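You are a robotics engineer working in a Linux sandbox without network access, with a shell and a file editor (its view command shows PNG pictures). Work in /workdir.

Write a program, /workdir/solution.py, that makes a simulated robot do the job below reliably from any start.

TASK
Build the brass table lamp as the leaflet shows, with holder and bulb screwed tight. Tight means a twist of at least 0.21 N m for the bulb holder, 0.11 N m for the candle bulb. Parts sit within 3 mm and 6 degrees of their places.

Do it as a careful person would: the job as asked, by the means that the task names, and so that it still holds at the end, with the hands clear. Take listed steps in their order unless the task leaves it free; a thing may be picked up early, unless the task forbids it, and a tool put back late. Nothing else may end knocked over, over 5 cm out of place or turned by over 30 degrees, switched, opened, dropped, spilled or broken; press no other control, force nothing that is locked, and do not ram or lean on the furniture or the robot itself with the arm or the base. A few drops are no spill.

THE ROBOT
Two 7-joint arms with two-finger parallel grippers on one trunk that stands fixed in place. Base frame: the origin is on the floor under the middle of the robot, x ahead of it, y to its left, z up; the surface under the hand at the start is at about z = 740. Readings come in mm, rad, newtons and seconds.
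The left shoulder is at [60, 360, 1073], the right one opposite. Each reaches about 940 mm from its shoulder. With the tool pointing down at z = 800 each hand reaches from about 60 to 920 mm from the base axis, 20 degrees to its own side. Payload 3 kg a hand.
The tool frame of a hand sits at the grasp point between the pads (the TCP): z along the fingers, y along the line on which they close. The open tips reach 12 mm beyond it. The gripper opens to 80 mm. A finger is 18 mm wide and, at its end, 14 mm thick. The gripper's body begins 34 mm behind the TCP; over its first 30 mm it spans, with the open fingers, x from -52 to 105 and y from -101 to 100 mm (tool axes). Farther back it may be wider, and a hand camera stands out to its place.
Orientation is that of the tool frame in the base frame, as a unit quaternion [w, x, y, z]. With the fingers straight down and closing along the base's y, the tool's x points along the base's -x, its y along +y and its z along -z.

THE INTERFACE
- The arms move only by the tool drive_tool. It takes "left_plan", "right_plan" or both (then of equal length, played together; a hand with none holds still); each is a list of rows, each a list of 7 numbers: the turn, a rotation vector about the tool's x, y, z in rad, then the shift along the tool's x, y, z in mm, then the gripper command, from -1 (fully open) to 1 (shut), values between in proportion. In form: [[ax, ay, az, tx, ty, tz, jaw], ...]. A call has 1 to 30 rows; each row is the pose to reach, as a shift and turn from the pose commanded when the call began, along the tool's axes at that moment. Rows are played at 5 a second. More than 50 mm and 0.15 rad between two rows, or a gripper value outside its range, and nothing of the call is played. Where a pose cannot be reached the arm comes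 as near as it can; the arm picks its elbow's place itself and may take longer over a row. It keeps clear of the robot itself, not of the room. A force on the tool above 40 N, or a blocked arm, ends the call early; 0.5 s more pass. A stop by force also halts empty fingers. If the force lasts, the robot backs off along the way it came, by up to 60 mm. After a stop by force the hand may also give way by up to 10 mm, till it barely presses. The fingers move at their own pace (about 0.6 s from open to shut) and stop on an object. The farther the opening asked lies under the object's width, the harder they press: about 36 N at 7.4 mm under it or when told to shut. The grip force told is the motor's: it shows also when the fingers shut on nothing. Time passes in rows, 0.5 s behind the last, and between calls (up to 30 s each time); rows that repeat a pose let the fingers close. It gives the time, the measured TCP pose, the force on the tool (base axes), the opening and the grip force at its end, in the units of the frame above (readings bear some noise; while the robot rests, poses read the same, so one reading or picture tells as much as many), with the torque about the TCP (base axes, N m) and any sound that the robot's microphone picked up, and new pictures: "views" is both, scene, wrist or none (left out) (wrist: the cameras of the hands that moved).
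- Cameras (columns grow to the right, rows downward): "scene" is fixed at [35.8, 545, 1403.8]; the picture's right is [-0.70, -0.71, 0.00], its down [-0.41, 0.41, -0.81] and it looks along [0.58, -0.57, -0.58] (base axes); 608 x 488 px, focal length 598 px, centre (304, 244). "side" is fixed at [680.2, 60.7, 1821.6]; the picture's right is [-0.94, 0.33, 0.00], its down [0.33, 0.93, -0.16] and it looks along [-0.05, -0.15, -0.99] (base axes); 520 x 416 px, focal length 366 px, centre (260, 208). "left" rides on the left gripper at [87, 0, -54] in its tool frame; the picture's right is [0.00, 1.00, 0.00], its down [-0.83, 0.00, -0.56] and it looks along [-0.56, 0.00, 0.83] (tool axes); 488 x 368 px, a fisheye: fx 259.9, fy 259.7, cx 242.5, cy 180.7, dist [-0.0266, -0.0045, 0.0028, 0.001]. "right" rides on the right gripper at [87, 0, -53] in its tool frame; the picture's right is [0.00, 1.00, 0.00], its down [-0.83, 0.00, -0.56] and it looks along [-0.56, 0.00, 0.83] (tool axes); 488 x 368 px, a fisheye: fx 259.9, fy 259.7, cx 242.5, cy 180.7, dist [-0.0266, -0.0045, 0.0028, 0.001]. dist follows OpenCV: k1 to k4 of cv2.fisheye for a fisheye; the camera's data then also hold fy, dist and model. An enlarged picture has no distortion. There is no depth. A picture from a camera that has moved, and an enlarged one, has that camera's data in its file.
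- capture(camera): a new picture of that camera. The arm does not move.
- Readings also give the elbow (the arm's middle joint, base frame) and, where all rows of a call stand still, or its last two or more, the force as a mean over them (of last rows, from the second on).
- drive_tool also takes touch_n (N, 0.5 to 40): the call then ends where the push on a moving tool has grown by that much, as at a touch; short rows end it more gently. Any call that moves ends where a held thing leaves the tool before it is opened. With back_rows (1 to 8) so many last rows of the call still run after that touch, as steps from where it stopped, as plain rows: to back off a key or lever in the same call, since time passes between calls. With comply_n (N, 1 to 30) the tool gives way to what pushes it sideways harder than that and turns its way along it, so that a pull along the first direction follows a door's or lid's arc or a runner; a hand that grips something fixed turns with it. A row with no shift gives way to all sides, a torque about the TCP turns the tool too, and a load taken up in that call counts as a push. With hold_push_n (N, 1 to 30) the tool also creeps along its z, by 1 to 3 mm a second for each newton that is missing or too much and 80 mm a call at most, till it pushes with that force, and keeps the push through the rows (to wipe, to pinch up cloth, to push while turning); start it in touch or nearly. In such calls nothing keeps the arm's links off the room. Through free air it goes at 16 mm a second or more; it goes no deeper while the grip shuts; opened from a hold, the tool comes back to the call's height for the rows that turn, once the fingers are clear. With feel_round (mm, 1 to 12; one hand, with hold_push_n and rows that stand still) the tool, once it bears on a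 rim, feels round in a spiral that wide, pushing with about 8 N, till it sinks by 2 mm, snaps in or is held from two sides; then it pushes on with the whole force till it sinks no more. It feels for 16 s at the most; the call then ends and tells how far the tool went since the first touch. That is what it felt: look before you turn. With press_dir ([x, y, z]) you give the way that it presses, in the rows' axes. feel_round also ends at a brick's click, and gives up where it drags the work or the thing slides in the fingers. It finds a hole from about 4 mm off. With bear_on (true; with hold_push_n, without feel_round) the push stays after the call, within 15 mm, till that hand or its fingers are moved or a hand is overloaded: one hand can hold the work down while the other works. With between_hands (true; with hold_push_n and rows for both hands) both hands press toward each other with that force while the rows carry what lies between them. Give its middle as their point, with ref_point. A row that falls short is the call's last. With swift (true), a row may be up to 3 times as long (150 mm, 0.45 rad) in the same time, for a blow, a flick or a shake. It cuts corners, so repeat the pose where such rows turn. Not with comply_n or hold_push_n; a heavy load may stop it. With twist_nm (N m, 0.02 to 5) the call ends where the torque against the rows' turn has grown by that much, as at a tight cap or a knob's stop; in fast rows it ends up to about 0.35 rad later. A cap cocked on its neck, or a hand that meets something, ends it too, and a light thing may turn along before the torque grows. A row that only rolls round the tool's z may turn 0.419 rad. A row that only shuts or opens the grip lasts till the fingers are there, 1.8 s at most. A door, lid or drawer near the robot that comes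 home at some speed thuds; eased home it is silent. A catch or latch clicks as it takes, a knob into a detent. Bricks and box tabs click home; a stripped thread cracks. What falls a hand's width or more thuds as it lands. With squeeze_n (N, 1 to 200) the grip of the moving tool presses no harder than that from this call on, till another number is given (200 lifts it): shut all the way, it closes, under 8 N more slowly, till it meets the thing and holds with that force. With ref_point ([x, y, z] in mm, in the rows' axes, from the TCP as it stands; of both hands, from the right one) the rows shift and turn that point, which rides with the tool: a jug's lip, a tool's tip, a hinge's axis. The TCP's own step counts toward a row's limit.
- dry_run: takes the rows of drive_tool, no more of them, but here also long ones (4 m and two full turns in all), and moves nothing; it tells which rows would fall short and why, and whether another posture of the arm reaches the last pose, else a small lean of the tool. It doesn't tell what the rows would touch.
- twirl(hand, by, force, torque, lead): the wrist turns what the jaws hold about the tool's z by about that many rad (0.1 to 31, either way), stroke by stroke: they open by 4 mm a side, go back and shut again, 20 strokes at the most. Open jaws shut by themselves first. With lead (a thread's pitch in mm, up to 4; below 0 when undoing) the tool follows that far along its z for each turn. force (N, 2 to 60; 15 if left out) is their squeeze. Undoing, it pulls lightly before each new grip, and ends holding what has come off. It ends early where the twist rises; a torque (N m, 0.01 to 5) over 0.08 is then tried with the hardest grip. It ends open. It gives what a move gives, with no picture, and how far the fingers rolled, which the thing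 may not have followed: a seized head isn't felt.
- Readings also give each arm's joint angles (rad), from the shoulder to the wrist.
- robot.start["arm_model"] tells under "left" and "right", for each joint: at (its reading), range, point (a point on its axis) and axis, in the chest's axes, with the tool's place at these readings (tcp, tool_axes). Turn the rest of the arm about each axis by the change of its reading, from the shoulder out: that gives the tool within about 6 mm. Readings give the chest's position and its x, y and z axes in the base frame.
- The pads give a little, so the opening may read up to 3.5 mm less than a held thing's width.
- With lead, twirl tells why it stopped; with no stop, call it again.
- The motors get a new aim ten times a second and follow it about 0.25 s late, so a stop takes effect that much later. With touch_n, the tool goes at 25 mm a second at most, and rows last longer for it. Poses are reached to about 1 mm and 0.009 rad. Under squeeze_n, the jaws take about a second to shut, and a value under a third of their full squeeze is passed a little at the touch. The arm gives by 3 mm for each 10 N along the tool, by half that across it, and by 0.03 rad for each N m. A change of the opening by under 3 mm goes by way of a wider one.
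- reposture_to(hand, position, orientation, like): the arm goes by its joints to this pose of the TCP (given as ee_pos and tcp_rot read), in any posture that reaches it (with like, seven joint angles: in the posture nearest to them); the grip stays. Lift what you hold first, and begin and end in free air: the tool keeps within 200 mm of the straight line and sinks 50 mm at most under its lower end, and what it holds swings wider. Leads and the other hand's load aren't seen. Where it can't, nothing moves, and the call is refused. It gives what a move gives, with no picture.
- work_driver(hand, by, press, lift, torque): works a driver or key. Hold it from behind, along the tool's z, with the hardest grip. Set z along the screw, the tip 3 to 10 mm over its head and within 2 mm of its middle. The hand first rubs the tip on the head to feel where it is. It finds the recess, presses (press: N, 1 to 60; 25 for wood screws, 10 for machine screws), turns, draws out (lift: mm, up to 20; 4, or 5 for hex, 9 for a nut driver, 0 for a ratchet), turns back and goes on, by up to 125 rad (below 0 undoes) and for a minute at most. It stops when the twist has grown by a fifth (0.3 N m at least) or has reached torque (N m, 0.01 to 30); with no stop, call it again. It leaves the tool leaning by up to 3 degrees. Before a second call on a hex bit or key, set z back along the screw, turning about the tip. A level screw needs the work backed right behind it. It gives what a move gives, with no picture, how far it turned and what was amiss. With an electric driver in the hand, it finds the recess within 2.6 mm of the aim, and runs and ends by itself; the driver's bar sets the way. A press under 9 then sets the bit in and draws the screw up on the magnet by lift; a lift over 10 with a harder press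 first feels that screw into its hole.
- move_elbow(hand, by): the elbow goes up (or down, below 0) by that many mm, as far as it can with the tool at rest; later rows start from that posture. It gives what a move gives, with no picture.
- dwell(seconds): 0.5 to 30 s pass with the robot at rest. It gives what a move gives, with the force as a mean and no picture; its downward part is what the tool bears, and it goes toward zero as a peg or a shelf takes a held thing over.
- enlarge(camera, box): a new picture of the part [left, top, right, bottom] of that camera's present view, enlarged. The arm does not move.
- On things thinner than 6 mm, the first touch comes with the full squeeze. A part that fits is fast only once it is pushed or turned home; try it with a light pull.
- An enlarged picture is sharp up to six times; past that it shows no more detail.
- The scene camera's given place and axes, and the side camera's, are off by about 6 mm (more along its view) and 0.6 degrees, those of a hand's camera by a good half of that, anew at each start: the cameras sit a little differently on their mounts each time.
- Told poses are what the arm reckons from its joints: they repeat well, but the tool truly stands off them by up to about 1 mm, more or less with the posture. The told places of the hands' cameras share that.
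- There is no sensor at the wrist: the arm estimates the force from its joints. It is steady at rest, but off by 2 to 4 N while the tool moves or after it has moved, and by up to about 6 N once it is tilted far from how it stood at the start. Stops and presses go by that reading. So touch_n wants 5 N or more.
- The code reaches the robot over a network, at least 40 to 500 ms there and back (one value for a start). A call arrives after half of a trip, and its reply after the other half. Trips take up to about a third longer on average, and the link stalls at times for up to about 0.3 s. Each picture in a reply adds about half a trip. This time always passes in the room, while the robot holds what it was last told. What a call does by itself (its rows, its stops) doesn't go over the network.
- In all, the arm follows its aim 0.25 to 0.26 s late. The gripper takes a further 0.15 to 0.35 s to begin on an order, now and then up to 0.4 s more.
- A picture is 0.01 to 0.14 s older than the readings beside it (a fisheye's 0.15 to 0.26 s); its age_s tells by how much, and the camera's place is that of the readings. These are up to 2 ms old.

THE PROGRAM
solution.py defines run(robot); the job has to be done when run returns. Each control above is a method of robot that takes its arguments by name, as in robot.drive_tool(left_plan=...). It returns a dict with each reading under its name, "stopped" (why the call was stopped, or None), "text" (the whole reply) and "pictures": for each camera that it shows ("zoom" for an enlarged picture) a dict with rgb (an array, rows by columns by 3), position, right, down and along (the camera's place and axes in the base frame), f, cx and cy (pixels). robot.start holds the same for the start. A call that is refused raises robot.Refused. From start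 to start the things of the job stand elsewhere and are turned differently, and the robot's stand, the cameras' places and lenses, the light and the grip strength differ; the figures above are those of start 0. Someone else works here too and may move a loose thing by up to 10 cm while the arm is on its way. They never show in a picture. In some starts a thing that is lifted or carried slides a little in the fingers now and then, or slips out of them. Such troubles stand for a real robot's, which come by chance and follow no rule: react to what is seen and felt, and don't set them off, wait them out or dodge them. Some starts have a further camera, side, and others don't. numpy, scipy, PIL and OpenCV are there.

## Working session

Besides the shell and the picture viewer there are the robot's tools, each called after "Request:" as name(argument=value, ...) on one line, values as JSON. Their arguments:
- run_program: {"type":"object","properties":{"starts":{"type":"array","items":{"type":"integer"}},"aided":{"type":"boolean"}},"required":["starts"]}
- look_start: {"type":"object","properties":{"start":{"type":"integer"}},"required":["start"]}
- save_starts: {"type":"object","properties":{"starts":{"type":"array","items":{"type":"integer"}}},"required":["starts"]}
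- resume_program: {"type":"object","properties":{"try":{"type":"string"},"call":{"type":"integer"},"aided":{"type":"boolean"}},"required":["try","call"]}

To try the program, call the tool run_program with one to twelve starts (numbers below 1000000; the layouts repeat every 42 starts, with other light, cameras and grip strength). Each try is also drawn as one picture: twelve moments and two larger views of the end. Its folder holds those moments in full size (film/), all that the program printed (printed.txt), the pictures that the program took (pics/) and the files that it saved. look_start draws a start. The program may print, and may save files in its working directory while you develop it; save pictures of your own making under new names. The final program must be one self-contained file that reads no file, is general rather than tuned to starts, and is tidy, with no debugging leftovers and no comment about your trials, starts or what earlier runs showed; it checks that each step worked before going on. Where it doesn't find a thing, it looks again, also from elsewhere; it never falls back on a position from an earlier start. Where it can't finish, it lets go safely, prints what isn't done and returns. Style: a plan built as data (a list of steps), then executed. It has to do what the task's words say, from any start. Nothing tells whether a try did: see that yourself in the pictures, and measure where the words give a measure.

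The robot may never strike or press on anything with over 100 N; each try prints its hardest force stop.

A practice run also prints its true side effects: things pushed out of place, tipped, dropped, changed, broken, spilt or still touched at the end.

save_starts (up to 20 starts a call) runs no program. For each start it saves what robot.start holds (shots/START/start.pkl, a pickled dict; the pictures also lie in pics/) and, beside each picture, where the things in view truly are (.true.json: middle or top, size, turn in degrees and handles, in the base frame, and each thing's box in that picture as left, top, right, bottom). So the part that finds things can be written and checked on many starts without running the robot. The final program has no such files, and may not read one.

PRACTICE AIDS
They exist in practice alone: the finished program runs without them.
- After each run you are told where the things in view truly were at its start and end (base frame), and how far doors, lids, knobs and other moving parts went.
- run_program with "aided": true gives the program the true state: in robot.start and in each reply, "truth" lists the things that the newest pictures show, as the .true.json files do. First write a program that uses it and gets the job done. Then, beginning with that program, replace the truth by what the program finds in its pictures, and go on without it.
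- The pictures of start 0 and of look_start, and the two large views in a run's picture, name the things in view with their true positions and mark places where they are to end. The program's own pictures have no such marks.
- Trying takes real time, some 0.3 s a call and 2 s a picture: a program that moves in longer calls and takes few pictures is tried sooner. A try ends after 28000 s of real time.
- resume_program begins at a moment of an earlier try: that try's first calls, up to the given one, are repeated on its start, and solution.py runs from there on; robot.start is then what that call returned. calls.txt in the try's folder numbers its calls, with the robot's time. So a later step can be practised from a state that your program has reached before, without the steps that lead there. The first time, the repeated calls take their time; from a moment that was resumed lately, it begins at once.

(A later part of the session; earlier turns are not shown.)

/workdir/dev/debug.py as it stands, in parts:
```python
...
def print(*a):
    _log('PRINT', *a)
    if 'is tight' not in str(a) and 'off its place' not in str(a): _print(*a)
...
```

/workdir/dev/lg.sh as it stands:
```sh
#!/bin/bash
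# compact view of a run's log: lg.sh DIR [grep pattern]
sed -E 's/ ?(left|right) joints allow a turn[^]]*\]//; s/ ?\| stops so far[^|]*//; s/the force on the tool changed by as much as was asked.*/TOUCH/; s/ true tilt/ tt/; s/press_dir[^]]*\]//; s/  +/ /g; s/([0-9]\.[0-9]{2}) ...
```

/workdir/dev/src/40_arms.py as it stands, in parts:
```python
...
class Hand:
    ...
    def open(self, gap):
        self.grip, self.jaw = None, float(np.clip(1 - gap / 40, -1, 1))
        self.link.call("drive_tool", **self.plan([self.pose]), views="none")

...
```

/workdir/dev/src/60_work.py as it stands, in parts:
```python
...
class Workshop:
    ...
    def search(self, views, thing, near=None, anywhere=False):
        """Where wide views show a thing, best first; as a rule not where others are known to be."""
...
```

Request:
run_program(starts=[0,2,3,4,5,9,16,18,22,25,32,36], aided=true)

```text
start 0: the program ran to its end; ended at 989 s after 521 calls; force stops 0; side effects: none; picture: runs/019_start0/film.png
truly, at the start (base frame, mm): lamp foot middle [567.0, -7.0, 821.0], turned -104.0 degrees; lamp collar middle [473.0, 160.0, 751.0], turned 171.0 degrees; fluted column middle [602.0, 216.0, 778.0], turned -129.0 degrees; china bead middle [705.0, 37.0, 753.0], turned -159.0 degrees; wooden sleeve middle [458.0, -27.0, 750.0], turned 20.0 degrees; brass cup middle [504.0, -339.0, 753.0], turned 123.0 degrees; glass chimney middle [672.0, -172.0, 806.0], turned -173.0 degrees; pleated shade middle [720.0, -299.0, 797.0], turned 104.0 degrees; bulb holder middle [572.0, -221.0, 770.0], turned -39.0 degrees; candle bulb middle [477.0, -132.0, 775.0], turned -179.0 degrees; parts board middle [648.0, -255.0, 754.0], turned -89.0 degrees; peg board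 middle [636.0, 228.0, 751.0], turned -91.0 degrees
truly, at the end (base frame, mm): lamp foot middle [571.0, -9.0, 821.0], turned -121.0 degrees; lamp collar middle [571.0, -9.0, 775.0], turned 150.0 degrees; fluted column middle [571.0, -9.0, 814.0], turned -165.0 degrees; china bead middle [571.0, -10.0, 855.0], turned 173.0 degrees; wooden sleeve middle [571.0, -9.0, 878.0], turned 22.0 degrees; brass cup middle [572.0, -9.0, 895.0], turned -176.0 degrees; glass chimney middle [571.0, -8.0, 948.0], turned -153.0 degrees; pleated shade middle [572.0, -8.0, 981.0], turned 134.0 degrees; bulb holder middle [571.0, -9.0, 912.0], turned -71.0 degrees; candle bulb middle [571.0, -9.0, 951.0], turned -175.0 degrees
The lamp is built.

start 2: the program ran to its end; ended at 2525 s after 1406 calls; force stops 0; side effects: none; picture: runs/019_start2/film.png
truly, at the start (base frame, mm): lamp foot middle [680.0, 18.0, 821.0], turned 154.0 degrees; lamp collar middle [492.0, 219.0, 751.0], turned 60.0 degrees; fluted column middle [720.0, 267.0, 753.0], turned -91.0 degrees; china bead middle [613.0, 349.0, 753.0], turned 5.0 degrees; wooden sleeve middle [429.0, -15.0, 750.0], turned -92.0 degrees; brass cup middle [538.0, -37.0, 747.0], turned 83.0 degrees; glass chimney middle [461.0, 52.0, 796.0], turned -61.0 degrees; pleated shade middle [693.0, -342.0, 796.0], turned -3.0 degrees; bulb holder middle [768.0, -82.0, 755.0], turned -31.0 degrees; candle bulb middle [572.0, -379.0, 775.0], turned -101.0 degrees; parts board middle [629.0, -225.0, 754.0], turned -88.0 degrees; peg board middle [600.0, 200.0, 751.0], turned -90.0 degrees
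truly, at the end (base frame, mm): lamp foot middle [680.0, 18.0, 821.0], turned 152.0 degrees; lamp collar middle [680.0, 18.0, 775.0], turned 32.0 degrees; fluted column middle [680.0, 19.0, 814.0], turned -144.0 degrees; china bead middle [680.0, 18.0, 855.0], turned -27.0 degrees; wooden sleeve middle [680.0, 18.0, 878.0], turned -135.0 degrees; brass cup middle [680.0, 18.0, 895.0], turned 80.0 degrees; glass chimney middle [679.0, 19.0, 948.0], turned -61.0 degrees; pleated shade middle [680.0, 18.0, 981.0], turned -15.0 degrees; bulb holder middle [680.0, 18.0, 912.0], turned 4.0 degrees
Screw the bulb holder tight: no grip on the bulb holder suits.
Screw the bulb holder tight: no grip on the bulb holder suits.
Screw the bulb holder tight: no grip on the bulb holder suits.
Screw the bulb holder tight: no grip on the bulb holder suits.
Screw the bulb holder tight: no grip on the bulb holder suits.
Screw the bulb holder tight: no grip on the bulb holder suits.
Screw the bulb holder tight: no grip on the bulb holder suits.
The lamp is built.

start 3: the program ran to its end; ended at 1049 s after 523 calls; force stops 0; side effects: none; picture: runs/019_start3/film.png
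truly, at the start (base frame, mm): lamp foot middle [714.0, -75.0, 821.0], turned 96.0 degrees; lamp collar middle [578.0, 233.0, 751.0], turned 170.0 degrees; fluted column middle [451.0, 109.0, 768.0], turned 146.0 degrees; china bead middle [809.0, 53.0, 753.0], turned -49.0 degrees; wooden sleeve middle [436.0, -57.0, 750.0], turned 166.0 degrees; brass cup middle [794.0, -210.0, 757.0], turned -86.0 degrees; glass chimney middle [639.0, -191.0, 806.0], turned 18.0 degrees; pleated shade middle [764.0, -330.0, 797.0], turned 89.0 degrees; bulb holder middle [504.0, -158.0, 760.0], turned 93.0 degrees; candle bulb middle [509.0, -315.0, 775.0], turned -70.0 degrees; parts board middle [703.0, -286.0, 754.0], turned -89.0 degrees; peg board middle [650.0, 100.0, 751.0], turned -90.0 degrees
truly, at the end (base frame, mm): lamp foot middle [715.0, -75.0, 821.0], turned 84.0 degrees; lamp collar middle [716.0, -74.0, 775.0], turned -131.0 degrees; fluted column middle [715.0, -76.0, 814.0], turned 94.0 degrees; china bead middle [715.0, -76.0, 855.0], turned -81.0 degrees; wooden sleeve middle [715.0, -76.0, 878.0], turned 133.0 degrees; brass cup middle [715.0, -75.0, 895.0], turned -79.0 degrees; glass chimney middle [715.0, -75.0, 948.0], turned 18.0 degrees; pleated shade middle [715.0, -76.0, 981.0], turned 99.0 degrees; bulb holder middle [715.0, -75.0, 912.0], turned 67.0 degrees; candle bulb middle [715.0, -75.0, 951.0], turned -62.0 degrees
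The lamp is built.

start 4: the program ran to its end; ended at 1083 s after 524 calls; force stops 0; side effects: none; picture: runs/019_start4/film.png
truly, at the start (base frame, mm): lamp foot middle [597.0, 4.0, 821.0], turned 108.0 degrees; lamp collar middle [623.0, 333.0, 751.0], turned 0.0 degrees; fluted column middle [347.0, 131.0, 753.0], turned -87.0 degrees; china bead middle [471.0, 342.0, 753.0], turned -168.0 degrees; wooden sleeve middle [612.0, 223.0, 750.0], turned 14.0 degrees; brass cup middle [371.0, -23.0, 747.0], turned 143.0 degrees; glass chimney middle [515.0, -167.0, 806.0], turned 93.0 degrees; pleated shade middle [662.0, -404.0, 793.0], turned 55.0 degrees; bulb holder middle [347.0, -238.0, 760.0], turned -22.0 degrees; candle bulb middle [754.0, -257.0, 775.0], turned -3.0 degrees; peg board middle [469.0, 199.0, 751.0], turned -90.0 degrees; parts board middle [614.0, -260.0, 754.0], turned -88.0 degrees
truly, at the end (base frame, mm): lamp foot middle [597.0, 4.0, 821.0], turned 103.0 degrees; lamp collar middle [597.0, 4.0, 775.0], turned -35.0 degrees; fluted column middle [597.0, 4.0, 814.0], turned -32.0 degrees; china bead middle [597.0, 3.0, 855.0], turned 162.0 degrees; wooden sleeve middle [598.0, 4.0, 878.0], turned -17.0 degrees; brass cup middle [597.0, 4.0, 895.0], turned 157.0 degrees; glass chimney middle [597.0, 4.0, 948.0], turned 104.0 degrees; pleated shade middle [597.0, 4.0, 981.0], turned 52.0 degrees; bulb holder middle [597.0, 4.0, 912.0], turned -50.0 degrees; candle bulb middle [597.0, 4.0, 951.0], turned 25.0 degrees; peg board middle [469.0, 199.0, 751.0], turned -90.0 degrees
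The lamp is built.

start 5: the program ran to its end; ended at 1207 s after 823 calls; force stops 0; side effects: none; picture: runs/019_start5/film.png
truly, at the start (base frame, mm): lamp foot middle [562.0, 104.0, 821.0], turned 154.0 degrees; lamp collar middle [792.0, 155.0, 751.0], turned -115.0 degrees; fluted column middle [892.0, 128.0, 768.0], turned -18.0 degrees; china bead middle [569.0, 292.0, 763.0], turned 32.0 degrees; wooden sleeve middle [635.0, 357.0, 760.0], turned 157.0 degrees; brass cup middle [546.0, -47.0, 747.0], turned -119.0 degrees; glass chimney middle [746.0, 71.0, 796.0], turned -67.0 degrees; pleated shade middle [820.0, -128.0, 797.0], turned -88.0 degrees; bulb holder middle [675.0, -141.0, 770.0], turned -179.0 degrees; candle bulb middle [671.0, -265.0, 775.0], turned 127.0 degrees; parts board middle [740.0, -115.0, 754.0], turned -90.0 degrees; peg board middle [656.0, 341.0, 751.0], turned -105.0 degrees
truly, at the end (base frame, mm): lamp foot middle [562.0, 104.0, 821.0], turned 154.0 degrees; lamp collar middle [562.0, 104.0, 775.0], turned 144.0 degrees; fluted column middle [563.0, 104.0, 814.0], turned -128.0 degrees; china bead middle [562.0, 104.0, 855.0], turned -13.0 degrees; wooden sleeve middle [562.0, 103.0, 878.0], turned 123.0 degrees; brass cup middle [561.0, 104.0, 895.0], turned -119.0 degrees; glass chimney middle [746.0, 71.0, 796.0], turned -67.0 degrees; pleated shade middle [820.0, -128.0, 797.0], turned -88.0 degrees; bulb holder middle [675.0, -141.0, 770.0], turned -179.0 degrees; candle bulb middle [671.0, -265.0, 775.0], turned 127.0 degrees
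Screw the bulb holder tight: the bulb holder is not to be seen.
Screw the bulb holder tight: the bulb holder is not to be seen.
Screw the bulb holder tight: the bulb holder is not to be seen.
Screw the bulb holder tight: the bulb holder is not to be seen.
Screw the bulb holder tight: the bulb holder is not to be seen.
Screw the bulb holder tight: the bulb holder is not to be seen.
Screw the bulb holder tight: the bulb holder is not to be seen.
Screw the bulb holder tight: the bulb holder is not to be seen.
Not done: Screw the bulb holder tight; Screw the bulb tight; Stand the chimney in the cup; Set the shade on the chimney; Take the hands away.

start 9: the program ran to its end; ended at 1369 s after 737 calls; force stops 0; side effects: none; picture: runs/019_start9/film.png
truly, at the start (base frame, mm): lamp foot middle [609.0, -80.0, 821.0], turned -22.0 degrees; lamp collar middle [759.0, -4.0, 751.0], turned -44.0 degrees; fluted column middle [656.0, 265.0, 768.0], turned -82.0 degrees; china bead middle [470.0, 222.0, 753.0], turned -41.0 degrees; wooden sleeve middle [693.0, 58.0, 750.0], turned -101.0 degrees; brass cup middle [373.0, -165.0, 747.0], turned -21.0 degrees; glass chimney middle [355.0, -263.0, 796.0], turned 114.0 degrees; pleated shade middle [672.0, -505.0, 793.0], turned -154.0 degrees; bulb holder middle [516.0, -201.0, 760.0], turned 1.0 degrees; candle bulb middle [717.0, -290.0, 785.0], turned -71.0 degrees; peg board middle [600.0, 100.0, 751.0], turned -90.0 degrees; parts board middle [666.0, -360.0, 754.0], turned -89.0 degrees
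truly, at the end (base frame, mm): lamp foot middle [609.0, -81.0, 821.0], turned -32.0 degrees; lamp collar middle [609.0, -81.0, 775.0], turned -25.0 degrees; fluted column middle [609.0, -81.0, 814.0], turned -123.0 degrees; china bead middle [609.0, -81.0, 855.0], turned -70.0 degrees; wooden sleeve middle [609.0, -80.0, 878.0], turned 111.0 degrees; brass cup middle [609.0, -81.0, 895.0], turned 6.0 degrees; glass chimney middle [609.0, -80.0, 948.0], turned 133.0 degrees; pleated shade middle [609.0, -80.0, 981.0], turned -157.0 degrees; bulb holder middle [609.0, -81.0, 912.0], turned 146.0 degrees; candle bulb middle [609.0, -81.0, 951.0], turned -176.0 degrees
Slide the sleeve on: the sleeve is not to be seen.
Screw the bulb holder tight: the bulb holder is not tight in its place.
The lamp is built.

start 16: the program ran to its end; ended at 1789 s after 877 calls; force stops 0; side effects: none; picture: runs/019_start16/film.png
truly, at the start (base frame, mm): lamp foot middle [540.0, 50.0, 821.0], turned -90.0 degrees; lamp collar middle [701.0, 146.0, 751.0], turned 41.0 degrees; fluted column middle [533.0, 209.0, 778.0], turned 43.0 degrees; china bead middle [368.0, 268.0, 757.0], turned -84.0 degrees; wooden sleeve middle [693.0, 247.0, 750.0], turned -104.0 degrees; brass cup middle [334.0, -180.0, 747.0], turned 108.0 degrees; glass chimney middle [398.0, 76.0, 796.0], turned -168.0 degrees; pleated shade middle [650.0, -286.0, 797.0], turned -97.0 degrees; bulb holder middle [646.0, 14.0, 760.0], turned -139.0 degrees; candle bulb middle [428.0, -138.0, 775.0], turned 5.0 degrees; parts board middle [605.0, -185.0, 754.0], turned -95.0 degrees; peg board middle [472.0, 264.0, 751.0], turned -103.0 degrees; leaflet middle [888.0, 22.0, 873.0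], turned -92.0 degrees
truly, at the end (base frame, mm): lamp foot middle [532.0, 63.0, 821.0], turned -154.0 degrees; lamp collar middle [532.0, 63.0, 775.0], turned -31.0 degrees; fluted column middle [532.0, 64.0, 814.0], turned -42.0 degrees; china bead middle [531.0, 63.0, 855.0], turned 134.0 degrees; wooden sleeve middle [531.0, 63.0, 878.0], turned 169.0 degrees; brass cup middle [532.0, 64.0, 895.0], turned 50.0 degrees; glass chimney middle [398.0, 76.0, 796.0], turned -168.0 degrees; pleated shade middle [650.0, -286.0, 797.0], turned -97.0 degrees; bulb holder middle [532.0, 63.0, 912.0], turned 110.0 degrees; candle bulb middle [428.0, -138.0, 775.0], turned 5.0 degrees; peg board middle [472.0, 264.0, 751.0], turned -103.0 degrees
Screw the bulb holder tight: the bulb holder is not tight in its place.
Screw the bulb holder tight: the bulb holder is not tight in its place.
Screw the bulb holder tight: the bulb holder is not tight in its place.
Screw the bulb holder tight: the bulb holder is not tight in its place.
Screw the bulb holder tight: the bulb holder is not tight in its place.
Screw the bulb holder tight: the bulb holder is not tight in its place.
Screw the bulb holder tight: the bulb holder is not tight in its place.
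Screw the bulb holder tight: the bulb holder is not tight in its place.
Not done: Screw the bulb holder tight; Screw the bulb tight; Stand the chimney in the cup; Set the shade on the chimney; Take the hands away.

start 18: the program ran to its end; ended at 1303 s after 667 calls; force stops 0; side effects: lamp chimney is still touched; picture: runs/019_start18/film.png
truly, at the start (base frame, mm): lamp foot middle [590.0, -50.0, 821.0], turned -90.0 degrees; lamp collar middle [745.0, -56.0, 751.0], turned -178.0 degrees; fluted column middle [376.0, 124.0, 768.0], turned 105.0 degrees; china bead middle [713.0, 223.0, 753.0], turned 160.0 degrees; wooden sleeve middle [378.0, 179.0, 750.0], turned -179.0 degrees; brass cup middle [456.0, 32.0, 747.0], turned 71.0 degrees; glass chimney middle [775.0, -89.0, 765.0], turned -43.0 degrees; pleated shade middle [509.0, -405.0, 792.0], turned 164.0 degrees; bulb holder middle [691.0, -252.0, 770.0], turned -159.0 degrees; candle bulb middle [472.0, -246.0, 775.0], turned -94.0 degrees; parts board middle [641.0, -261.0, 754.0], turned -87.0 degrees; peg board middle [600.0, 150.0, 751.0], turned -90.0 degrees
truly, at the end (base frame, mm): lamp foot middle [590.0, -50.0, 821.0], turned -94.0 degrees; lamp collar middle [589.0, -50.0, 775.0], turned 145.0 degrees; fluted column middle [589.0, -50.0, 814.0], turned 101.0 degrees; china bead middle [590.0, -50.0, 855.0], turned 107.0 degrees; wooden sleeve middle [590.0, -50.0, 878.0], turned 173.0 degrees; brass cup middle [590.0, -50.0, 895.0], turned 56.0 degrees; glass chimney middle [333.0, -5.0, 800.0], turned -6.0 degrees; pleated shade middle [509.0, -405.0, 792.0], turned 164.0 degrees; bulb holder middle [590.0, -50.0, 912.0], turned 105.0 degrees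; candle bulb middle [590.0, -50.0, 951.0], turned -75.0 degrees; peg board middle [600.0, 150.0, 751.0], turned -90.0 degrees; parts board middle [641.0, -261.0, 754.0], turned -87.0 degrees
Stand the chimney in the cup: the foot is not where it was.
Stand the chimney in the cup: the foot is not where it was.
Stand the chimney in the cup: the foot is not where it was.
Stand the chimney in the cup: the foot is not where it was.
Stand the chimney in the cup: the foot is not where it was.
Stand the chimney in the cup: the foot is not where it was.
Stand the chimney in the cup: the foot is not where it was.
Stand the chimney in the cup: the foot is not where it was.
Not done: Stand the chimney in the cup; Set the shade on the chimney; Take the hands away.

start 22: the program ran to its end; ended at 1634 s after 799 calls; force stops 0; side effects: none; picture: runs/019_start22/film.png
truly, at the start (base frame, mm): lamp foot middle [661.0, 58.0, 821.0], turned -90.0 degrees; lamp collar middle [687.0, 397.0, 751.0], turned 62.0 degrees; fluted column middle [604.0, 246.0, 778.0], turned 116.0 degrees; china bead middle [533.0, 54.0, 753.0], turned -75.0 degrees; wooden sleeve middle [784.0, 126.0, 750.0], turned 76.0 degrees; brass cup middle [399.0, -153.0, 747.0], turned 111.0 degrees; glass chimney middle [758.0, -16.0, 765.0], turned 170.0 degrees; pleated shade middle [798.0, -279.0, 793.0], turned 97.0 degrees; bulb holder middle [421.0, 19.0, 760.0], turned 150.0 degrees; candle bulb middle [620.0, -340.0, 775.0], turned -32.0 degrees; peg board middle [603.0, 239.0, 751.0], turned -97.0 degrees; parts board middle [657.0, -208.0, 754.0], turned -89.0 degrees
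truly, at the end (base frame, mm): lamp foot middle [657.0, 35.0, 821.0], turned 166.0 degrees; lamp collar middle [656.0, 35.0, 775.0], turned -65.0 degrees; fluted column middle [657.0, 35.0, 814.0], turned -13.0 degrees; china bead middle [657.0, 35.0, 855.0], turned 151.0 degrees; wooden sleeve middle [657.0, 34.0, 878.0], turned -140.0 degrees; brass cup middle [657.0, 34.0, 895.0], turned 3.0 degrees; glass chimney middle [758.0, -16.0, 765.0], turned 170.0 degrees; pleated shade middle [798.0, -279.0, 793.0], turned 97.0 degrees; bulb holder middle [657.0, 35.0, 912.0], turned 22.0 degrees; candle bulb middle [620.0, -340.0, 775.0], turned -32.0 degrees
Slide the collar onto the rod: the collar is not in the fingers.
Slide the column on, narrow end up: the column is not where it was.
Screw the bulb holder tight: the bulb holder is not tight in its place.
Screw the bulb holder tight: the bulb holder does not come home.
Screw the bulb holder tight: the bulb holder is not tight in its place.
Screw the bulb holder tight: the bulb holder is not tight in its place.
Screw the bulb holder tight: the bulb holder is not tight in its place.
Screw the bulb holder tight: the bulb holder is not tight in its place.
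Screw the bulb holder tight: the bulb holder is not tight in its place.
Screw the bulb holder tight: the bulb holder is not tight in its place.
Not done: Screw the bulb holder tight; Screw the bulb tight; Stand the chimney in the cup; Set the shade on the chimney; Take the hands away.

start 25: the program ran to its end; ended at 1669 s after 1020 calls; force stops 0; side effects: none; picture: runs/019_start25/film.png
truly, at the start (base frame, mm): lamp foot middle [552.0, 15.0, 821.0], turned -91.0 degrees; lamp collar middle [378.0, 46.0, 751.0], turned 29.0 degrees; fluted column middle [738.0, 138.0, 753.0], turned 78.0 degrees; china bead middle [494.0, 278.0, 753.0], turned 35.0 degrees; wooden sleeve middle [748.0, 210.0, 750.0], turned -134.0 degrees; brass cup middle [384.0, -62.0, 747.0], turned 28.0 degrees; glass chimney middle [742.0, 8.0, 796.0], turned 28.0 degrees; pleated shade middle [687.0, -147.0, 797.0], turned -13.0 degrees; bulb holder middle [565.0, -377.0, 760.0], turned 60.0 degrees; candle bulb middle [502.0, -228.0, 775.0], turned 79.0 degrees; peg board middle [621.0, 188.0, 751.0], turned -94.0 degrees; parts board middle [642.0, -193.0, 754.0], turned -90.0 degrees; leaflet middle [916.0, 113.0, 873.0], turned -83.0 degrees
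truly, at the end (base frame, mm): lamp foot middle [554.0, 18.0, 821.0], turned -104.0 degrees; lamp collar middle [555.0, 18.0, 775.0], turned 31.0 degrees; fluted column middle [554.0, 18.0, 814.0], turned -21.0 degrees; china bead middle [554.0, 18.0, 855.0], turned 3.0 degrees; wooden sleeve middle [555.0, 18.0, 878.0], turned 151.0 degrees; brass cup middle [555.0, 18.0, 895.0], turned 32.0 degrees; glass chimney middle [555.0, 18.0, 948.0], turned 18.0 degrees; pleated shade middle [554.0, 19.0, 981.0], turned 3.0 degrees; bulb holder middle [554.0, 18.0, 912.0], turned -47.0 degrees; candle bulb middle [554.0, 18.0, 951.0], turned 95.0 degrees
Slide the collar onto the rod: the collar is not in the fingers.
Slide the bead on: the bead is not in the fingers.
Screw the bulb holder tight: the bulb holder is not tight in its place.
Screw the bulb holder tight: the bulb holder is not tight in its place.
Screw the bulb holder tight: the bulb holder is not tight in its place.
Screw the bulb holder tight: the bulb holder is not tight in its place.
Screw the bulb holder tight: the bulb holder is not tight in its place.
Screw the bulb tight: the bulb is not tight in its place.
The lamp is built.

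start 32: the program ran to its end; ended at 1075 s after 610 calls; force stops 0; side effects: none; picture: runs/019_start32/film.png
truly, at the start (base frame, mm): lamp foot middle [713.0, -42.0, 821.0], turned -161.0 degrees; lamp collar middle [425.0, 77.0, 751.0], turned 8.0 degrees; fluted column middle [483.0, 295.0, 768.0], turned -95.0 degrees; china bead middle [549.0, -80.0, 753.0], turned 137.0 degrees; wooden sleeve middle [449.0, 215.0, 750.0], turned -20.0 degrees; brass cup middle [707.0, -436.0, 747.0], turned -46.0 degrees; glass chimney middle [621.0, -184.0, 806.0], turned -88.0 degrees; pleated shade middle [670.0, -287.0, 797.0], turned -88.0 degrees; bulb holder middle [561.0, -200.0, 770.0], turned 40.0 degrees; candle bulb middle [457.0, -302.0, 775.0], turned -64.0 degrees; parts board middle [624.0, -259.0, 754.0], turned -88.0 degrees; peg board middle [600.0, 150.0, 751.0], turned -90.0 degrees
truly, at the end (base frame, mm): lamp foot middle [712.0, -44.0, 821.0], turned 173.0 degrees; lamp collar middle [712.0, -44.0, 775.0], turned -28.0 degrees; fluted column middle [712.0, -44.0, 814.0], turned -151.0 degrees; china bead middle [712.0, -44.0, 855.0], turned 122.0 degrees; wooden sleeve middle [712.0, -45.0, 878.0], turned -41.0 degrees; brass cup middle [712.0, -44.0, 895.0], turned -43.0 degrees; glass chimney middle [713.0, -44.0, 948.0], turned -68.0 degrees; pleated shade middle [712.0, -44.0, 981.0], turned -56.0 degrees; bulb holder middle [712.0, -44.0, 912.0], turned 124.0 degrees; candle bulb middle [712.0, -44.0, 951.0], turned -35.0 degrees
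Screw the bulb holder tight: the bulb holder is not tight in its place.
The lamp is built.

start 36: the program ran to its end; ended at 1548 s after 861 calls; force stops 0; side effects: none; picture: runs/019_start36/film.png
truly, at the start (base frame, mm): lamp foot middle [513.0, -36.0, 821.0], turned 56.0 degrees; lamp collar middle [794.0, 29.0, 751.0], turned -76.0 degrees; fluted column middle [662.0, -76.0, 768.0], turned -154.0 degrees; china bead middle [439.0, 172.0, 753.0], turned 12.0 degrees; wooden sleeve middle [632.0, 27.0, 750.0], turned -22.0 degrees; brass cup middle [518.0, -307.0, 747.0], turned -55.0 degrees; glass chimney middle [848.0, -91.0, 764.0], turned 175.0 degrees; pleated shade middle [750.0, -283.0, 797.0], turned -91.0 degrees; bulb holder middle [787.0, -15.0, 760.0], turned 26.0 degrees; candle bulb middle [624.0, -422.0, 775.0], turned 114.0 degrees; parts board middle [706.0, -252.0, 754.0], turned -91.0 degrees; peg board middle [650.0, 150.0, 751.0], turned -90.0 degrees
truly, at the end (base frame, mm): lamp foot middle [511.0, -36.0, 821.0], turned 48.0 degrees; lamp collar middle [511.0, -36.0, 775.0], turned -147.0 degrees; fluted column middle [511.0, -36.0, 814.0], turned -162.0 degrees; china bead middle [511.0, -36.0, 855.0], turned -7.0 degrees; wooden sleeve middle [511.0, -36.0, 878.0], turned -21.0 degrees; brass cup middle [511.0, -36.0, 895.0], turned -34.0 degrees; glass chimney middle [848.0, -91.0, 764.0], turned 175.0 degrees; pleated shade middle [750.0, -283.0, 797.0], turned -91.0 degrees; bulb holder middle [511.0, -36.0, 912.0], turned 68.0 degrees; candle bulb middle [511.0, -36.0, 951.0], turned 151.0 degrees
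Slide the column on, narrow end up: the column is not where it was.
Stand the chimney in the cup: the chimney is not where it was.
Stand the chimney in the cup: the chimney is not to be seen.
Stand the chimney in the cup: the chimney is not to be seen.
Stand the chimney in the cup: the chimney is not where it was.
Stand the chimney in the cup: the chimney is not to be seen.
Stand the chimney in the cup: the chimney is not to be seen.
Stand the chimney in the cup: the chimney is not where it was.
Stand the chimney in the cup: the chimney is not where it was.
Not done: Stand the chimney in the cup; Set the shade on the chimney; Take the hands away.
```

```bash
cd /workdir
cat > dev/tq.py <<'E'
import sys,re
for d in sys.argv[1:]:
    print('==',d); idle=[];row=[];n=0
    def flush():
        global idle,row,n
        if row:
            b=sum(idle)/len(idle); n+=1
            if n<=4: print('   idle %.2f..%.2f m%.2f |'%(idle[0],idle[-1],b),' '.join('%.0f'%(100*(r[0]-b)) for r in row),'| rel',' '.join('%d'%((r[1]-r[2]-row[0][1]+row[0][2]+180)%360-180) for r in row[::3]),'foot %d'%(row[-1][2]-row[0][2]),'tool %.0f'%(row[-1][3]-row[0][3]),'gap',row[-1][4])
        idle=[];row=[]
    for l in open(d+'/log.txt'):
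        w=l.split()
        if len(w)>2 and w[2]=='nudge':
            if len(w)>5: row.append((float(w[3]),float(w[6]),float(w[8]),float(w[12]),w[4]))
            else: idle.append(float(w[3]))
        elif len(w)>2 and w[2]=='twirl':
            flush()
            if n<4: print('  tw',re.search(r"'lead': ([\d.]+)",l)[1],re.search(r'rolled: ([\d.-]+)',l)[1],'STOP' if 'rose' in l else l.split('strokes')[1][:70].strip(),end=';')
    flush()
E
python3 dev/tq.py runs/019_start{0,2,3,4,9,16,18,22,25,32,36}
```

```text
== runs/019_start0
  tw 1.25 14.992 : 6;  tw 1.25 10.088 STOP;   idle -0.06..0.06 m0.06 | 19 21 35 39 42 39 41 36 48 41 44 36 49 27 26 8 | rel 0 -2 -8 -11 -13 -13 foot -10 tool -30 gap 29.0
  tw 2.9 14.992 : 6;  tw 2.9 3.822 STOP;   idle 0.10..0.04 m0.07 | 1 5 17 21 16 15 3 20 31 30 34 40 29 6 9 16 | rel 0 -4 -8 -9 -10 -10 foot -4 tool -22 gap 31.4
== runs/019_start2
  tw 1.25 14.992 : 6;  tw 1.25 9.844 STOP;   idle 0.02..-0.15 m-0.03 | 5 18 32 32 37 43 45 50 51 41 35 33 30 33 33 28 | rel 0 -2 -7 -10 -11 -11 foot -1 tool -30 gap 29.6
  tw 2.9 14.992 : 6;  tw 2.9 3.386 STOP;   idle -0.32..-0.17 m-0.27 | 29 25 27 30 25 19 9 22 43 17 28 40 47 41 | rel 0 -4 -8 -7 -8 foot -1 tool -19 gap 31.6
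== runs/019_start3
  tw 1.25 14.992 : 6;  tw 1.25 10.28 STOP;   idle 0.00..-0.05 m-0.03 | 37 39 45 43 38 52 54 37 45 26 38 41 55 55 43 23 | rel 0 -5 -8 -9 -10 -11 foot -11 tool -30 gap 29.4
  tw 2.9 14.992 : 6;  tw 2.9 3.56 STOP;   idle -0.09..-0.06 m-0.08 | 12 16 22 16 12 14 40 40 38 36 40 44 | rel 0 -4 -7 -7 foot 0 tool -16 gap 31.5
== runs/019_start4
  tw 1.25 14.992 : 6;  tw 1.25 10.123 STOP;   idle 0.17..0.13 m0.02 | 21 36 25 32 38 23 49 38 45 55 39 46 41 50 | rel 0 -5 -10 -16 -18 foot -4 tool -25 gap 28.7
  tw 2.9 14.992 : 6;  tw 2.9 3.386 STOP;   idle -0.01..-0.03 m0.03 | 10 -4 16 21 18 17 7 52 54 39 41 26 | rel 0 -3 -7 -9 foot 0 tool -16 gap 31.3
== runs/019_start9
  tw 1.25 14.992 : 6;  tw 1.25 13.491 STOP;   idle 0.03..-0.04 m0.03 | 19 22 25 32 29 37 53 47 43 48 50 43 | rel 0 -3 -7 -11 foot -1 tool -22 gap 28.4
  tw 1.25 0.035 STOP;   idle 0.17..-0.05 m0.05 | 15 38 42 53 41 37 55 26 53 40 52 55 | rel 0 -2 -5 -6 foot -6 tool -21 gap 28.8
  tw 2.9 14.992 : 6;  tw 2.9 5.882 STOP;   idle 0.02..0.02 m0.10 | 6 6 10 6 10 11 52 45 64 53 | rel 0 -3 -7 -8 foot -1 tool -13 gap 31.2
== runs/019_start16
  tw 1.25 14.992 : 6;  tw 1.25 10.193 STOP;   idle 0.10..0.10 m0.08 | 4 16 19 14 16 20 18 25 34 17 25 22 17 15 21 8 | rel 0 -4 -9 -13 -14 -14 foot -1 tool -30 gap 29.5
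  tw 1.25 0.855 STOP;   idle 0.05..0.02 m-0.01 | 34 41 32 33 35 21 28 29 24 21 26 19 22 25 16 6 | rel 0 -1 -1 -1 -1 -1 foot -1 tool -30 gap 28.6
  tw 1.25 5.288 STOP;   idle -0.01..0.01 m-0.03 | 34 31 22 13 12 14 10 13 2 -0 8 13 7 11 35 47 | rel 0 0 -1 -1 -1 -1 foot -1 tool -30 gap 28.6
  tw 1.25 3.91 STOP;   idle -0.01..-0.01 m-0.08 | 55 46 40 44 36 42 40 26 28 29 15 11 7 2 -2 15 | rel 0 -1 0 -1 -1 -1 foot -1 tool -30 gap 28.6
== runs/019_start18
  tw 1.25 14.992 : 6;  tw 1.25 11.903 STOP;   idle -0.08..-0.04 m-0.07 | 23 16 29 16 27 34 39 43 47 51 59 64 | rel 0 -4 -8 -13 foot -1 tool -22 gap 28.5
  tw 2.9 14.992 : 6;  tw 2.9 3.386 STOP;   idle -0.06..-0.09 m-0.07 | 10 14 -4 2 12 19 46 50 55 56 | rel 0 -4 -5 -6 foot -1 tool -13 gap 30.8
== runs/019_start22
  tw 1.25 14.992 : 7;  tw 1.25 10.228 STOP;   idle 0.07..0.04 m0.03 | 33 36 38 41 46 28 13 32 16 21 33 30 30 27 18 14 | rel 0 -3 -5 -5 -5 -6 foot -5 tool -30 gap 29.6
  tw 1.25 11.1 : 8 | stopped: the grip shut on nothing;  tw 1.25 0.0 : 0 | stopped: the jaws are shut, and hold nothing;  tw 1.25 0.0 : 0 | stopped: the jaws are shut, and hold nothing;  tw 1.25 4.102 STOP;   idle -0.09..-0.03 m0.02 | 36 31 30 30 25 17 12 14 12 10 3 8 1 14 19 31 | rel 0 -1 -2 -2 -2 -2 foot 0 tool -30 gap 28.9
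  tw 1.25 12.741 : 8;  tw 1.25 3.316 STOP;   idle -0.07..-0.14 m-0.13 | 31 43 15 22 26 16 18 20 13 14 11 22 25 31 18 20 | rel 0 -1 0 -1 -1 -1 foot -6 tool -31 gap 29.3
  tw 1.25 7.557 STOP;   idle -0.08..-0.02 m-0.03 | 36 29 29 23 21 9 13 13 6 11 9 -2 2 24 30 23 | rel 0 0 0 0 0 -1 foot 0 tool -30 gap 28.9
== runs/019_start25
  tw 1.25 14.329 : 6;  tw 1.25 11.781 : 5;  tw 1.25 0.82 STOP;   idle 0.13..0.02 m0.12 | 12 20 17 19 27 15 8 31 30 28 21 32 28 21 13 0 | rel 0 -5 -11 -12 -13 -13 foot -1 tool -30 gap 29.6
  tw 1.25 0.367 STOP;   idle 0.09..0.12 m0.11 | 34 30 48 40 36 32 36 34 36 22 22 18 14 2 12 24 | rel 0 -1 -1 -1 -2 -2 foot 0 tool -30 gap 28.7
  tw 1.25 0.925 STOP;   idle 0.13..0.11 m0.13 | 6 38 30 27 21 18 22 27 26 18 17 8 13 16 16 6 | rel 0 -1 -1 0 0 -1 foot -1 tool -30 gap 28.7
  tw 1.25 0.401 STOP;   idle 0.11..0.18 m0.21 | 33 39 32 28 27 23 20 13 13 10 -4 -5 -12 -10 -17 -17 | rel 0 0 -1 -1 -1 -1 foot 0 tool -30 gap 28.7
== runs/019_start32
  tw 1.25 14.992 : 6;  tw 1.25 10.193 STOP;   idle 0.10..-0.04 m0.02 | 22 27 32 36 16 12 26 4 3 4 12 9 6 2 3 5 | rel 0 -2 -4 -5 -6 -7 foot 340 tool -30 gap 28.7
  tw 1.25 0.017 STOP;   idle 0.03..0.00 m-0.01 | 4 25 38 44 50 54 19 49 22 38 38 27 26 26 23 23 | rel 0 -2 -6 -6 -7 -7 foot -3 tool -30 gap 29.4
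  tw 2.9 14.992 : 6;  tw 2.9 3.002 STOP;   idle 0.09..0.05 m0.06 | 18 12 20 46 46 44 44 32 | rel 0 -3 -3 foot -1 tool -10 gap 31.5
== runs/019_start36
  tw 1.25 14.992 : 6;  tw 1.25 12.636 STOP;   idle -0.12..-0.04 m-0.07 | 0 13 20 29 34 29 38 28 35 34 38 40 43 42 47 46 | rel 0 -4 -9 -14 -19 -21 foot -3 tool -29 gap 28.5
  tw 2.9 14.992 : 6;  tw 2.9 3.002 STOP;   idle -0.17..-0.09 m-0.12 | 22 24 20 21 24 61 55 67 | rel 0 -5 -7 foot -2 tool -10 gap 31.4
```

```bash
cd /workdir; sed -i 's/n<=4/n<=40/; s/n<4:/n<40:/' dev/tq.py; python3 dev/tq.py runs/019_start25 | tail -2; grep -il -E "crack|thud|click" runs/019*/log.txt; grep -h -i -E "crack|thud|click|sound" runs/019*/log.txt | cut -c1-200 | head; for s in 0 2 3 4 5 9 16 18 22 25 32 36; do echo -n "$s: "; grep -E "fit_mounted" runs/019_start$s/log.txt | sed -E 's/.*score ([0-9.]+) ([a-z ]+) at.*tilt ([0-9.]+) \| err \[(.*)\].*/\2 \1 t\3 [\4];/; s/  +/ /g; s/bulb holder/H/' | tr '\n' ' ' | cut -c1-420; echo; done
```

```text
  tw 2.9 14.992 : 6;  tw 2.9 3.648 STOP;   idle 0.21..-0.14 m0.08 | -1 1 -3 9 8 4 6 37 18 14 7 12 21 29 10 14 | rel 0 -5 -9 -10 -10 -11 foot 0 tool -22 gap 31.6
  tw 2.9 0.017 STOP;   idle 0.17..-0.08 m0.08 | 2 7 15 31 36 39 38 35 34 36 | rel 0 -3 -4 -4 foot 0 tool -13 gap 31.5
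runs/019_start22/log.txt
runs/019_start25/log.txt
  96  166.0    drive_tool {} [661.7, 57.3, 950.8] F [0.0, -0.8, 0.0] gap 0.0 heard: thud | stopped in row 5 (left hand): the held thing left the tool; the commanded pose is now the measured one
  95  152.3    drive_tool {} [526.4, 19.3, 947.9] F [2.3, -0.1, -3.1] gap 0.0 heard: thud | stopped in row 12 (left hand): the held thing left the tool; the commanded pose is now the measured one
0: collar 0.52 t0.8 [ 0.3 0.6 -0.1]; column 0.70 t0.0 [ 0.5 -0.1 0. ]; bead 0.51 t0.9 [1.1 0.2 0.3]; sleeve 0.70 t0.1 [ 0.7 0.3 -0.5]; cup 0.49 t0.4 [ 0.2 -0.4 -0.1]; H 0.63 t0.7 [-0.2 0.2 -0.5]; bulb 0.51 t0.5 [ 0.4 0.1 -0.7]; chimney 0.53 t0.0 [ 0.2 0.8 -0.6]; shade 0.63 t0.1 [ 0.3 0.1 -0.3]; 

2: collar 0.60 t0.5 [-0.5 -0.2 -0.8]; column 0.80 t0.2 [-0.6 -0. -0.4]; bead 0.55 t0.6 [-0.9 -0.2 -0.3]; sleeve 0.78 t0.1 [ 0.1 0.8 -0.8]; cup 0.55 t0.2 [-0.9 0.1 -0.1]; H 0.68 t0.9 [-0.9 0.1 -0.6]; bulb 0.53 t0.2 [-0.3 0.7 -0.8]; chimney 0.63 t0.2 [ 0.1 -0.2 -0.7]; shade 0.66 t0.0 [-0.3 0.3 -0.2]; 

3: collar 0.63 t0.7 [ 0.3 1. -0.3]; column 0.73 t0.2 [ 0.2 -0.3 -0.5]; bead 0.61 t0.3 [ 0.5 0.3 -0.2]; sleeve 0.81 t0.1 [-0.1 0.2 -1. ]; cup 0.52 t0.4 [-0.5 0.5 -0.6]; H 0.67 t0.6 [-0.1 0.4 -1. ]; bulb 0.48 t0.1 [-0. 0.3 -1.3]; chimney 0.67 t0.0 [-0.2 0. -1. ]; shade 0.63 t0.1 [-0.6 0.1 -0.6]; 

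4: collar 0.54 t0.7 [-0.2 -0.3 -0.2]; column 0.75 t0.0 [-0.4 -0.8 -0.9]; bead 0.54 t0.8 [-0.4 -0.5 -0.3]; sleeve 0.77 t0.2 [ 0.1 -1.1 -0.4]; cup 0.56 t0.2 [-0.6 -0.4 0.1]; H 0.69 t0.8 [ 0.1 -0.7 -0.4]; bulb 0.61 t0.3 [ 0.1 -0.3 -0.9]; chimney 0.72 t0.1 [-0.4 0. -0.5]; shade 0.66 t0.0 [-0.3 -0.7 -0.2]; 

5: collar 0.56 t0.6 [ 0.2 0.4 -0.8]; column 0.72 t0.1 [-0.6 0. -0.6]; bead 0.57 t0.7 [ 0.1 0.3 -0.4]; sleeve 0.81 t0.1 [-0.3 0.5 -0.4]; cup 0.55 t0.3 [ 0. 0.3 -0. ]; 

9: collar 0.44 t0.8 [-0.6 -2. 0.4]; column 0.62 t0.2 [ 0.3 -0.1 -1. ]; bead 0.46 t0.8 [ 0.1 0.3 -0.5]; sleeve 0.65 t0.3 [-0.3 -1.5 -2. ]; cup 0.47 t0.3 [-0.1 -1.6 -1.8]; H 0.62 t0.8 [-0.9 -1.1 -2.5]; H 0.60 t0.5 [-0.7 -1.1 -2.5]; H 0.61 t0.7 [-0.8 -1.1 -2.3]; H 0.62 t0.7 [-0.5 -0.9 -2.2]; bulb 0.48 t0.4 [-0.8 -0.6 -2.4]; bulb 0.51 t0.2 [-0.8 -0.7 -2.1]; chimney 0.47 t0.1 [-0.8 -1.3 -0.9]; shade 0.58 t0.1 [-0.9 -0.9 -0.7

16: collar 0.55 t0.5 [ 0.4 -0.1 -0.8]; column 0.75 t0.1 [ 0.2 0. -0.8]; bead 0.55 t0.8 [-0.1 0.3 -0.4]; sleeve 0.74 t0.2 [-0.7 0. -0.4]; cup 0.59 t0.2 [-0.5 0.1 -0.2]; H 0.63 t0.7 [-0.5 0.2 -0.4]; H 0.66 t0.7 [-0.1 -0. -0.5]; H 0.65 t0.8 [ 0. -0.1 -0.7]; H 0.65 t0.8 [-0.1 0.1 -0.7]; H 0.63 t0.8 [-0.5 0.3 -0.8]; H 0.65 t0.7 [ 0. 0.3 -0.7]; H 0.64 t0.8 [-0.1 0.1 -0.8]; 

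18: collar 0.45 t0.8 [-0.1 -0. -0.6]; column 0.77 t0.1 [ 0.1 0.4 -0.5]; bead 0.53 t0.7 [-0.3 -0.2 -0.4]; sleeve 0.80 t0.1 [-0.2 0. -0.4]; cup 0.48 t0.2 [-0.1 0.5 -0.1]; H 0.58 t0.7 [-0.7 0.1 -0.5]; bulb 0.50 t0.2 [-0.7 0.6 -0.5]; 

22: collar 0.54 t0.6 [ 0.6 0.5 -0.3]; column 0.83 t0.1 [ 0.3 -0. -0.8]; bead 0.56 t0.1 [-0.2 0.2 -0.8]; sleeve 0.82 t0.1 [ 0.3 0.1 -0.9]; cup 0.51 t0.1 [-0.2 0.4 0.8]; H 0.69 t0.7 [ 0.2 0.3 -1. ]; H 0.69 t0.8 [-0.2 0.5 -0.7]; H 0.68 t0.7 [-0.1 -0.3 -1.1]; H 0.71 t0.8 [ 0.1 -0.4 -1. ]; H 0.70 t0.8 [-0.2 -0.3 -0.9]; H 0.69 t0.7 [-0.3 0.3 -0.9]; H 0.65 t0.8 [ 0.5 -0.3 -0.9]; 

25: collar 0.33 t59.8 [ 89.5 12.7 134.1]; collar 0.24 t16.9 [108.9 15.4 139.2]; collar 0.53 t0.5 [-0. 0.1 -0.3]; column 0.78 t0.1 [-0.5 -0.4 0.2]; bead 0.55 t0.6 [-0.5 -0.5 0.6]; sleeve 0.77 t0.2 [-0.4 -0.2 0.1]; cup 0.56 t0.2 [-0.8 -0.7 0.8]; H 0.69 t0.7 [ 0.2 0.1 -0.9]; H 0.62 t0.7 [-0.2 0.3 0.1]; H 0.62 t0.6 [-0.4 -0.6 0.1]; H 0.61 t0.6 [-0.8 -0.4 0.1]; H 0.61 t0.7 [-0.6 -0.5 0. ]; H 0.64 t0.7 [-0.7 -0.2 0.1]; bulb 0.

32: collar 0.54 t0.7 [-0.1 0.2 -0.4]; column 0.83 t0.1 [-0.3 -0.8 -0.1]; bead 0.56 t0.9 [ 0.2 -0.3 0.1]; sleeve 0.77 t0.1 [-0.4 -1.1 -0.7]; cup 0.55 t0.2 [0.3 0.4 0.1]; H 0.68 t0.8 [-0.2 -0.3 -0.3]; H 0.66 t0.8 [ 0.1 -0.2 -0.6]; bulb 0.48 t0.3 [ 0.4 0.2 -0.7]; chimney 0.65 t0.1 [ 0. 0.3 -0.5]; shade 0.66 t0.0 [-0.2 0.1 0.1]; 

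36: collar 0.61 t0.6 [ 0.5 0.3 -0.3]; column 0.73 t0.2 [ 0.2 -0.4 0.2]; bead 0.58 t0.4 [ 0.7 0.2 -0.3]; sleeve 0.84 t0.1 [ 0.5 -0.3 -0.2]; cup 0.59 t0.5 [ 0. -0.7 0.2]; H 0.69 t1.0 [-0.2 -0.4 -0.3]; bulb 0.63 t0.2 [-0.1 -0.6 -0.2]; 
```

```bash
cd /workdir; python3 - <<'E'
import glob,numpy as np
S=[]
for d in glob.glob('runs/019_start*'):
    cur=[]
    for l in open(d+'/log.txt'):
        w=l.split()
        if len(w)==5 and w[2]=='nudge': cur.append(float(w[3]))
        elif len(cur)>=10: S.append(cur[:10]); cur=[]
S=np.array(S); print(S.shape,'sd',S.std().round(3),[ (k,np.std(S[:,k:]-S[:,:-k]).round(3)) for k in (1,2,3,5,7,9)])
E
dev/lg.sh runs/019_start9 'fit_pose|calibr|identify|sightings|PRINT' 130 | head -48
```

```text
(41, 10) sd 0.12 [(1, np.float64(0.06)), (2, np.float64(0.076)), (3, np.float64(0.083)), (5, np.float64(0.099)), (7, np.float64(0.113)), (9, np.float64(0.104))]
 18 29.9 sightings 1.2s score 0.60 leaflet at [914. -30. 872.5] tilt 0.0 | err [-27. 5. -0.5] tt 0
 18 29.9 fit_pose 0.0s score 0.60 leaflet at [943.4 -37. 872.5] tilt 0.0 | err [ 2.4 -2. -0.5] tt 0
 18 29.9 sightings 0.1s score 0.65 foot at [607.9 -83.4 819. ] tilt 0.0 | err [-1.1 -3.4 -2. ] tt 0
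 18 29.9 calibrate right
 33 50.4 fit_pose 0.1s score 0.66 foot at [608.6 -84. 826.4] tilt 0.0 | err [-0.4 -4. 5.4] tt 0
 33 50.4 fit_pose 0.0s score 0.55 foot at [608.3 -83.6 826.6] tilt 0.4 | err [-0.7 -3.6 5.6] tt 0
 33 50.4 fit_pose 0.1s score 0.64 foot at [611.3 -82.4 826.6] tilt 0.0 | err [ 2.3 -2.4 5.6] tt 0
 33 50.4 fit_pose 0.0s score 0.56 foot at [610.6 -82.5 827. ] tilt 0.6 | err [ 1.6 -2.5 6. ] tt 0
 33 50.4 fit_pose 0.1s score 0.69 foot at [611.4 -79.9 826.6] tilt 0.0 | err [2.4 0.1 5.6] tt 0
 33 50.4 fit_pose 0.0s score 0.55 foot at [611.2 -80.2 826.6] tilt 0.4 | err [ 2.2 -0.2 5.6] tt 0
 33 50.4 fit_pose 0.1s score 0.78 foot at [609.6 -77.3 825.9] tilt 0.0 | err [0.6 2.7 4.9] tt 0
 33 50.4 fit_pose 0.0s score 0.64 foot at [609.7 -77.7 826.2] tilt 0.3 | err [0.7 2.3 5.2] tt 0
 33 50.4 fit_pose 0.1s score 0.81 foot at [606. -78.5 825.7] tilt 0.0 | err [-3. 1.5 4.7] tt 0
 33 50.4 fit_pose 0.0s score 0.62 foot at [606.5 -78.6 826. ] tilt 0.3 | err [-2.5 1.4 5. ] tt 0
 33 50.4 fit_pose 0.2s score 0.58 foot at [608.6 -80.7 820.5] tilt 0.0 | err [-0.4 -0.7 -0.5] tt 0
 33 50.4 calibrate left
 50 78.8 fit_pose 0.1s score 0.69 foot at [612. -80.2 815.1] tilt 0.0 | err [ 3. -0.2 -5.9] tt 0
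 50 78.8 fit_pose 0.0s score 0.58 foot at [611.8 -80.1 815.2] tilt 0.2 | err [ 2.8 -0.1 -5.8] tt 0
 50 78.8 fit_pose 0.1s score 0.71 foot at [610.6 -82. 814.9] tilt 0.0 | err [ 1.6 -2. -6.1] tt 0
 50 78.8 fit_pose 0.0s score 0.59 foot at [610.7 -81.9 815. ] tilt 0.1 | err [ 1.7 -1.9 -6. ] tt 0
 50 78.8 fit_pose 0.1s score 0.76 foot at [608.2 -82.1 815. ] tilt 0.0 | err [-0.8 -2.1 -6. ] tt 0
 50 78.8 fit_pose 0.0s score 0.60 foot at [608.3 -82.3 814.9] tilt 0.2 | err [-0.7 -2.3 -6.1] tt 0
 50 78.8 fit_pose 0.1s score 0.81 foot at [606.5 -80.7 813.9] tilt 0.0 | err [-2.5 -0.7 -7.1] tt 0
 50 78.8 fit_pose 0.0s score 0.69 foot at [606.4 -81. 814.2] tilt 0.4 | err [-2.6 -1. -6.8] tt 0
 50 78.8 fit_pose 0.1s score 0.79 foot at [606.8 -78.2 814. ] tilt 0.0 | err [-2.2 1.8 -7. ] tt 0
 50 78.8 fit_pose 0.0s score 0.63 foot at [606.5 -78.2 814.1] tilt 0.4 | err [-2.5 1.8 -6.9] tt 0
 50 78.8 fit_pose 0.3s score 0.60 foot at [609.2 -79.9 820.5] tilt 0.0 | err [ 0.2 0.1 -0.5] tt 0
 68 113.5 sightings 1.4s score 0.57 leaflet at [914. -36. 872.5] tilt 0.0 | err [-27. -1. -0.5] tt 0
 68 113.5 fit_pose 0.0s score 0.62 leaflet at [941.5 -33.9 872.5] tilt 0.0 | err [ 0.5 1.1 -0.5] tt 0
 68 113.5 sightings 0.4s score 0.82 parts board at [ 666. -358. 750.] tilt 0.0 | err [ 0. 2. -4.] tt 0
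 68 113.5 fit_pose 0.0s score 0.70 parts board at [ 665.3 -358.5 750. ] tilt 0.0 | err [-0.7 1.5 -4. ] tt 0
 68 113.5 sightings 0.3s score 0.91 peg board at [598. 100. 750.] tilt 0.0 | err [-2. 0. -1.] tt 0
 68 113.5 fit_pose 0.1s score 0.83 peg board at [597.5 99.5 750. ] tilt 0.0 | err [-2.5 -0.5 -1. ] tt 0
 68 113.5 sightings 0.4s score 0.76 shade at [ 675.2 -504.2 792. ] tilt 0.0 | err [ 3.2 0.8 -1. ] tt 6
 68 113.5 sightings 0.6s score 0.73 chimney at [ 354.1 -262.1 801. ] tilt 0.0 | err [-0.9 0.9 5. ] tt 0
 68 113.5 sightings 0.6s score 0.70 column at [653. 263.8 773. ] tilt 0.0 | err [-3. -1.2 5. ] tt 0
 68 113.5 sightings 0.8s score 0.53 bulb at [467.4 220.2 762.5] tilt 69.1 | err [-249.6 510.2 -22.5] tt 0
 68 113.5 sightings 0.5s score 0.71 bead at [467.6 222. 758. ] tilt 0.0 | err [-2.4 0. 5. ] tt 0
 68 113.5 sightings 0.5s score 0.79 cup at [ 372.1 -165.9 752.5] tilt 180.0 | err [-0.9 -0.9 5.5] tt 0
 68 113.5 sightings 0.5s score 0.70 collar at [755.7 -4. 756. ] tilt 0.0 | err [-3.3 0. 5. ] tt 0
 68 113.5 sightings 0.5s score 0.51 bulb holder at [ 515.2 -201.2 765. ] tilt 180.0 | err [-0.8 -0.2 5. ] tt 0
 68 113.5 sightings 0.4s score 0.53 sleeve at [688.6 58.6 756. ] tilt 90.0 | err [-4.4 0.6 6. ] tt 90
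 80 135.2 identify 3.1s score 0.74 collar at [759.1 -4.5 750.7] tilt 0.0 | err [ 0.1 -0.5 -0.3] tt 0
 84 147.2 fit_pose 0.1s score 0.57 collar at [759.9 -4.7 750.7] tilt 0.0 | err [ 0.9 -0.7 -0.3] tt 0
 96 163.9 fit_pose 0.1s score 0.54 foot at [609.2 -81.1 820.5] tilt 0.0 | err [ 0.2 -1.1 -0.5] tt 0
 112 188.7 fit_pose 0.3s score 0.49 foot at [608.8 -81.3 820.5] tilt 0.0 | err [-0.2 -1.3 -0.5] tt 0
 125 209.6 identify 3.2s score 0.84 column at [655.8 265.3 767.7] tilt 0.0 | err [-0.2 0.3 -0.3] tt 0
 129 219.9 fit_pose 0.1s score 0.74 column at [655.8 265.4 767.7] tilt 0.0 | err [-0.2 0.4 -0.3] tt 0
```

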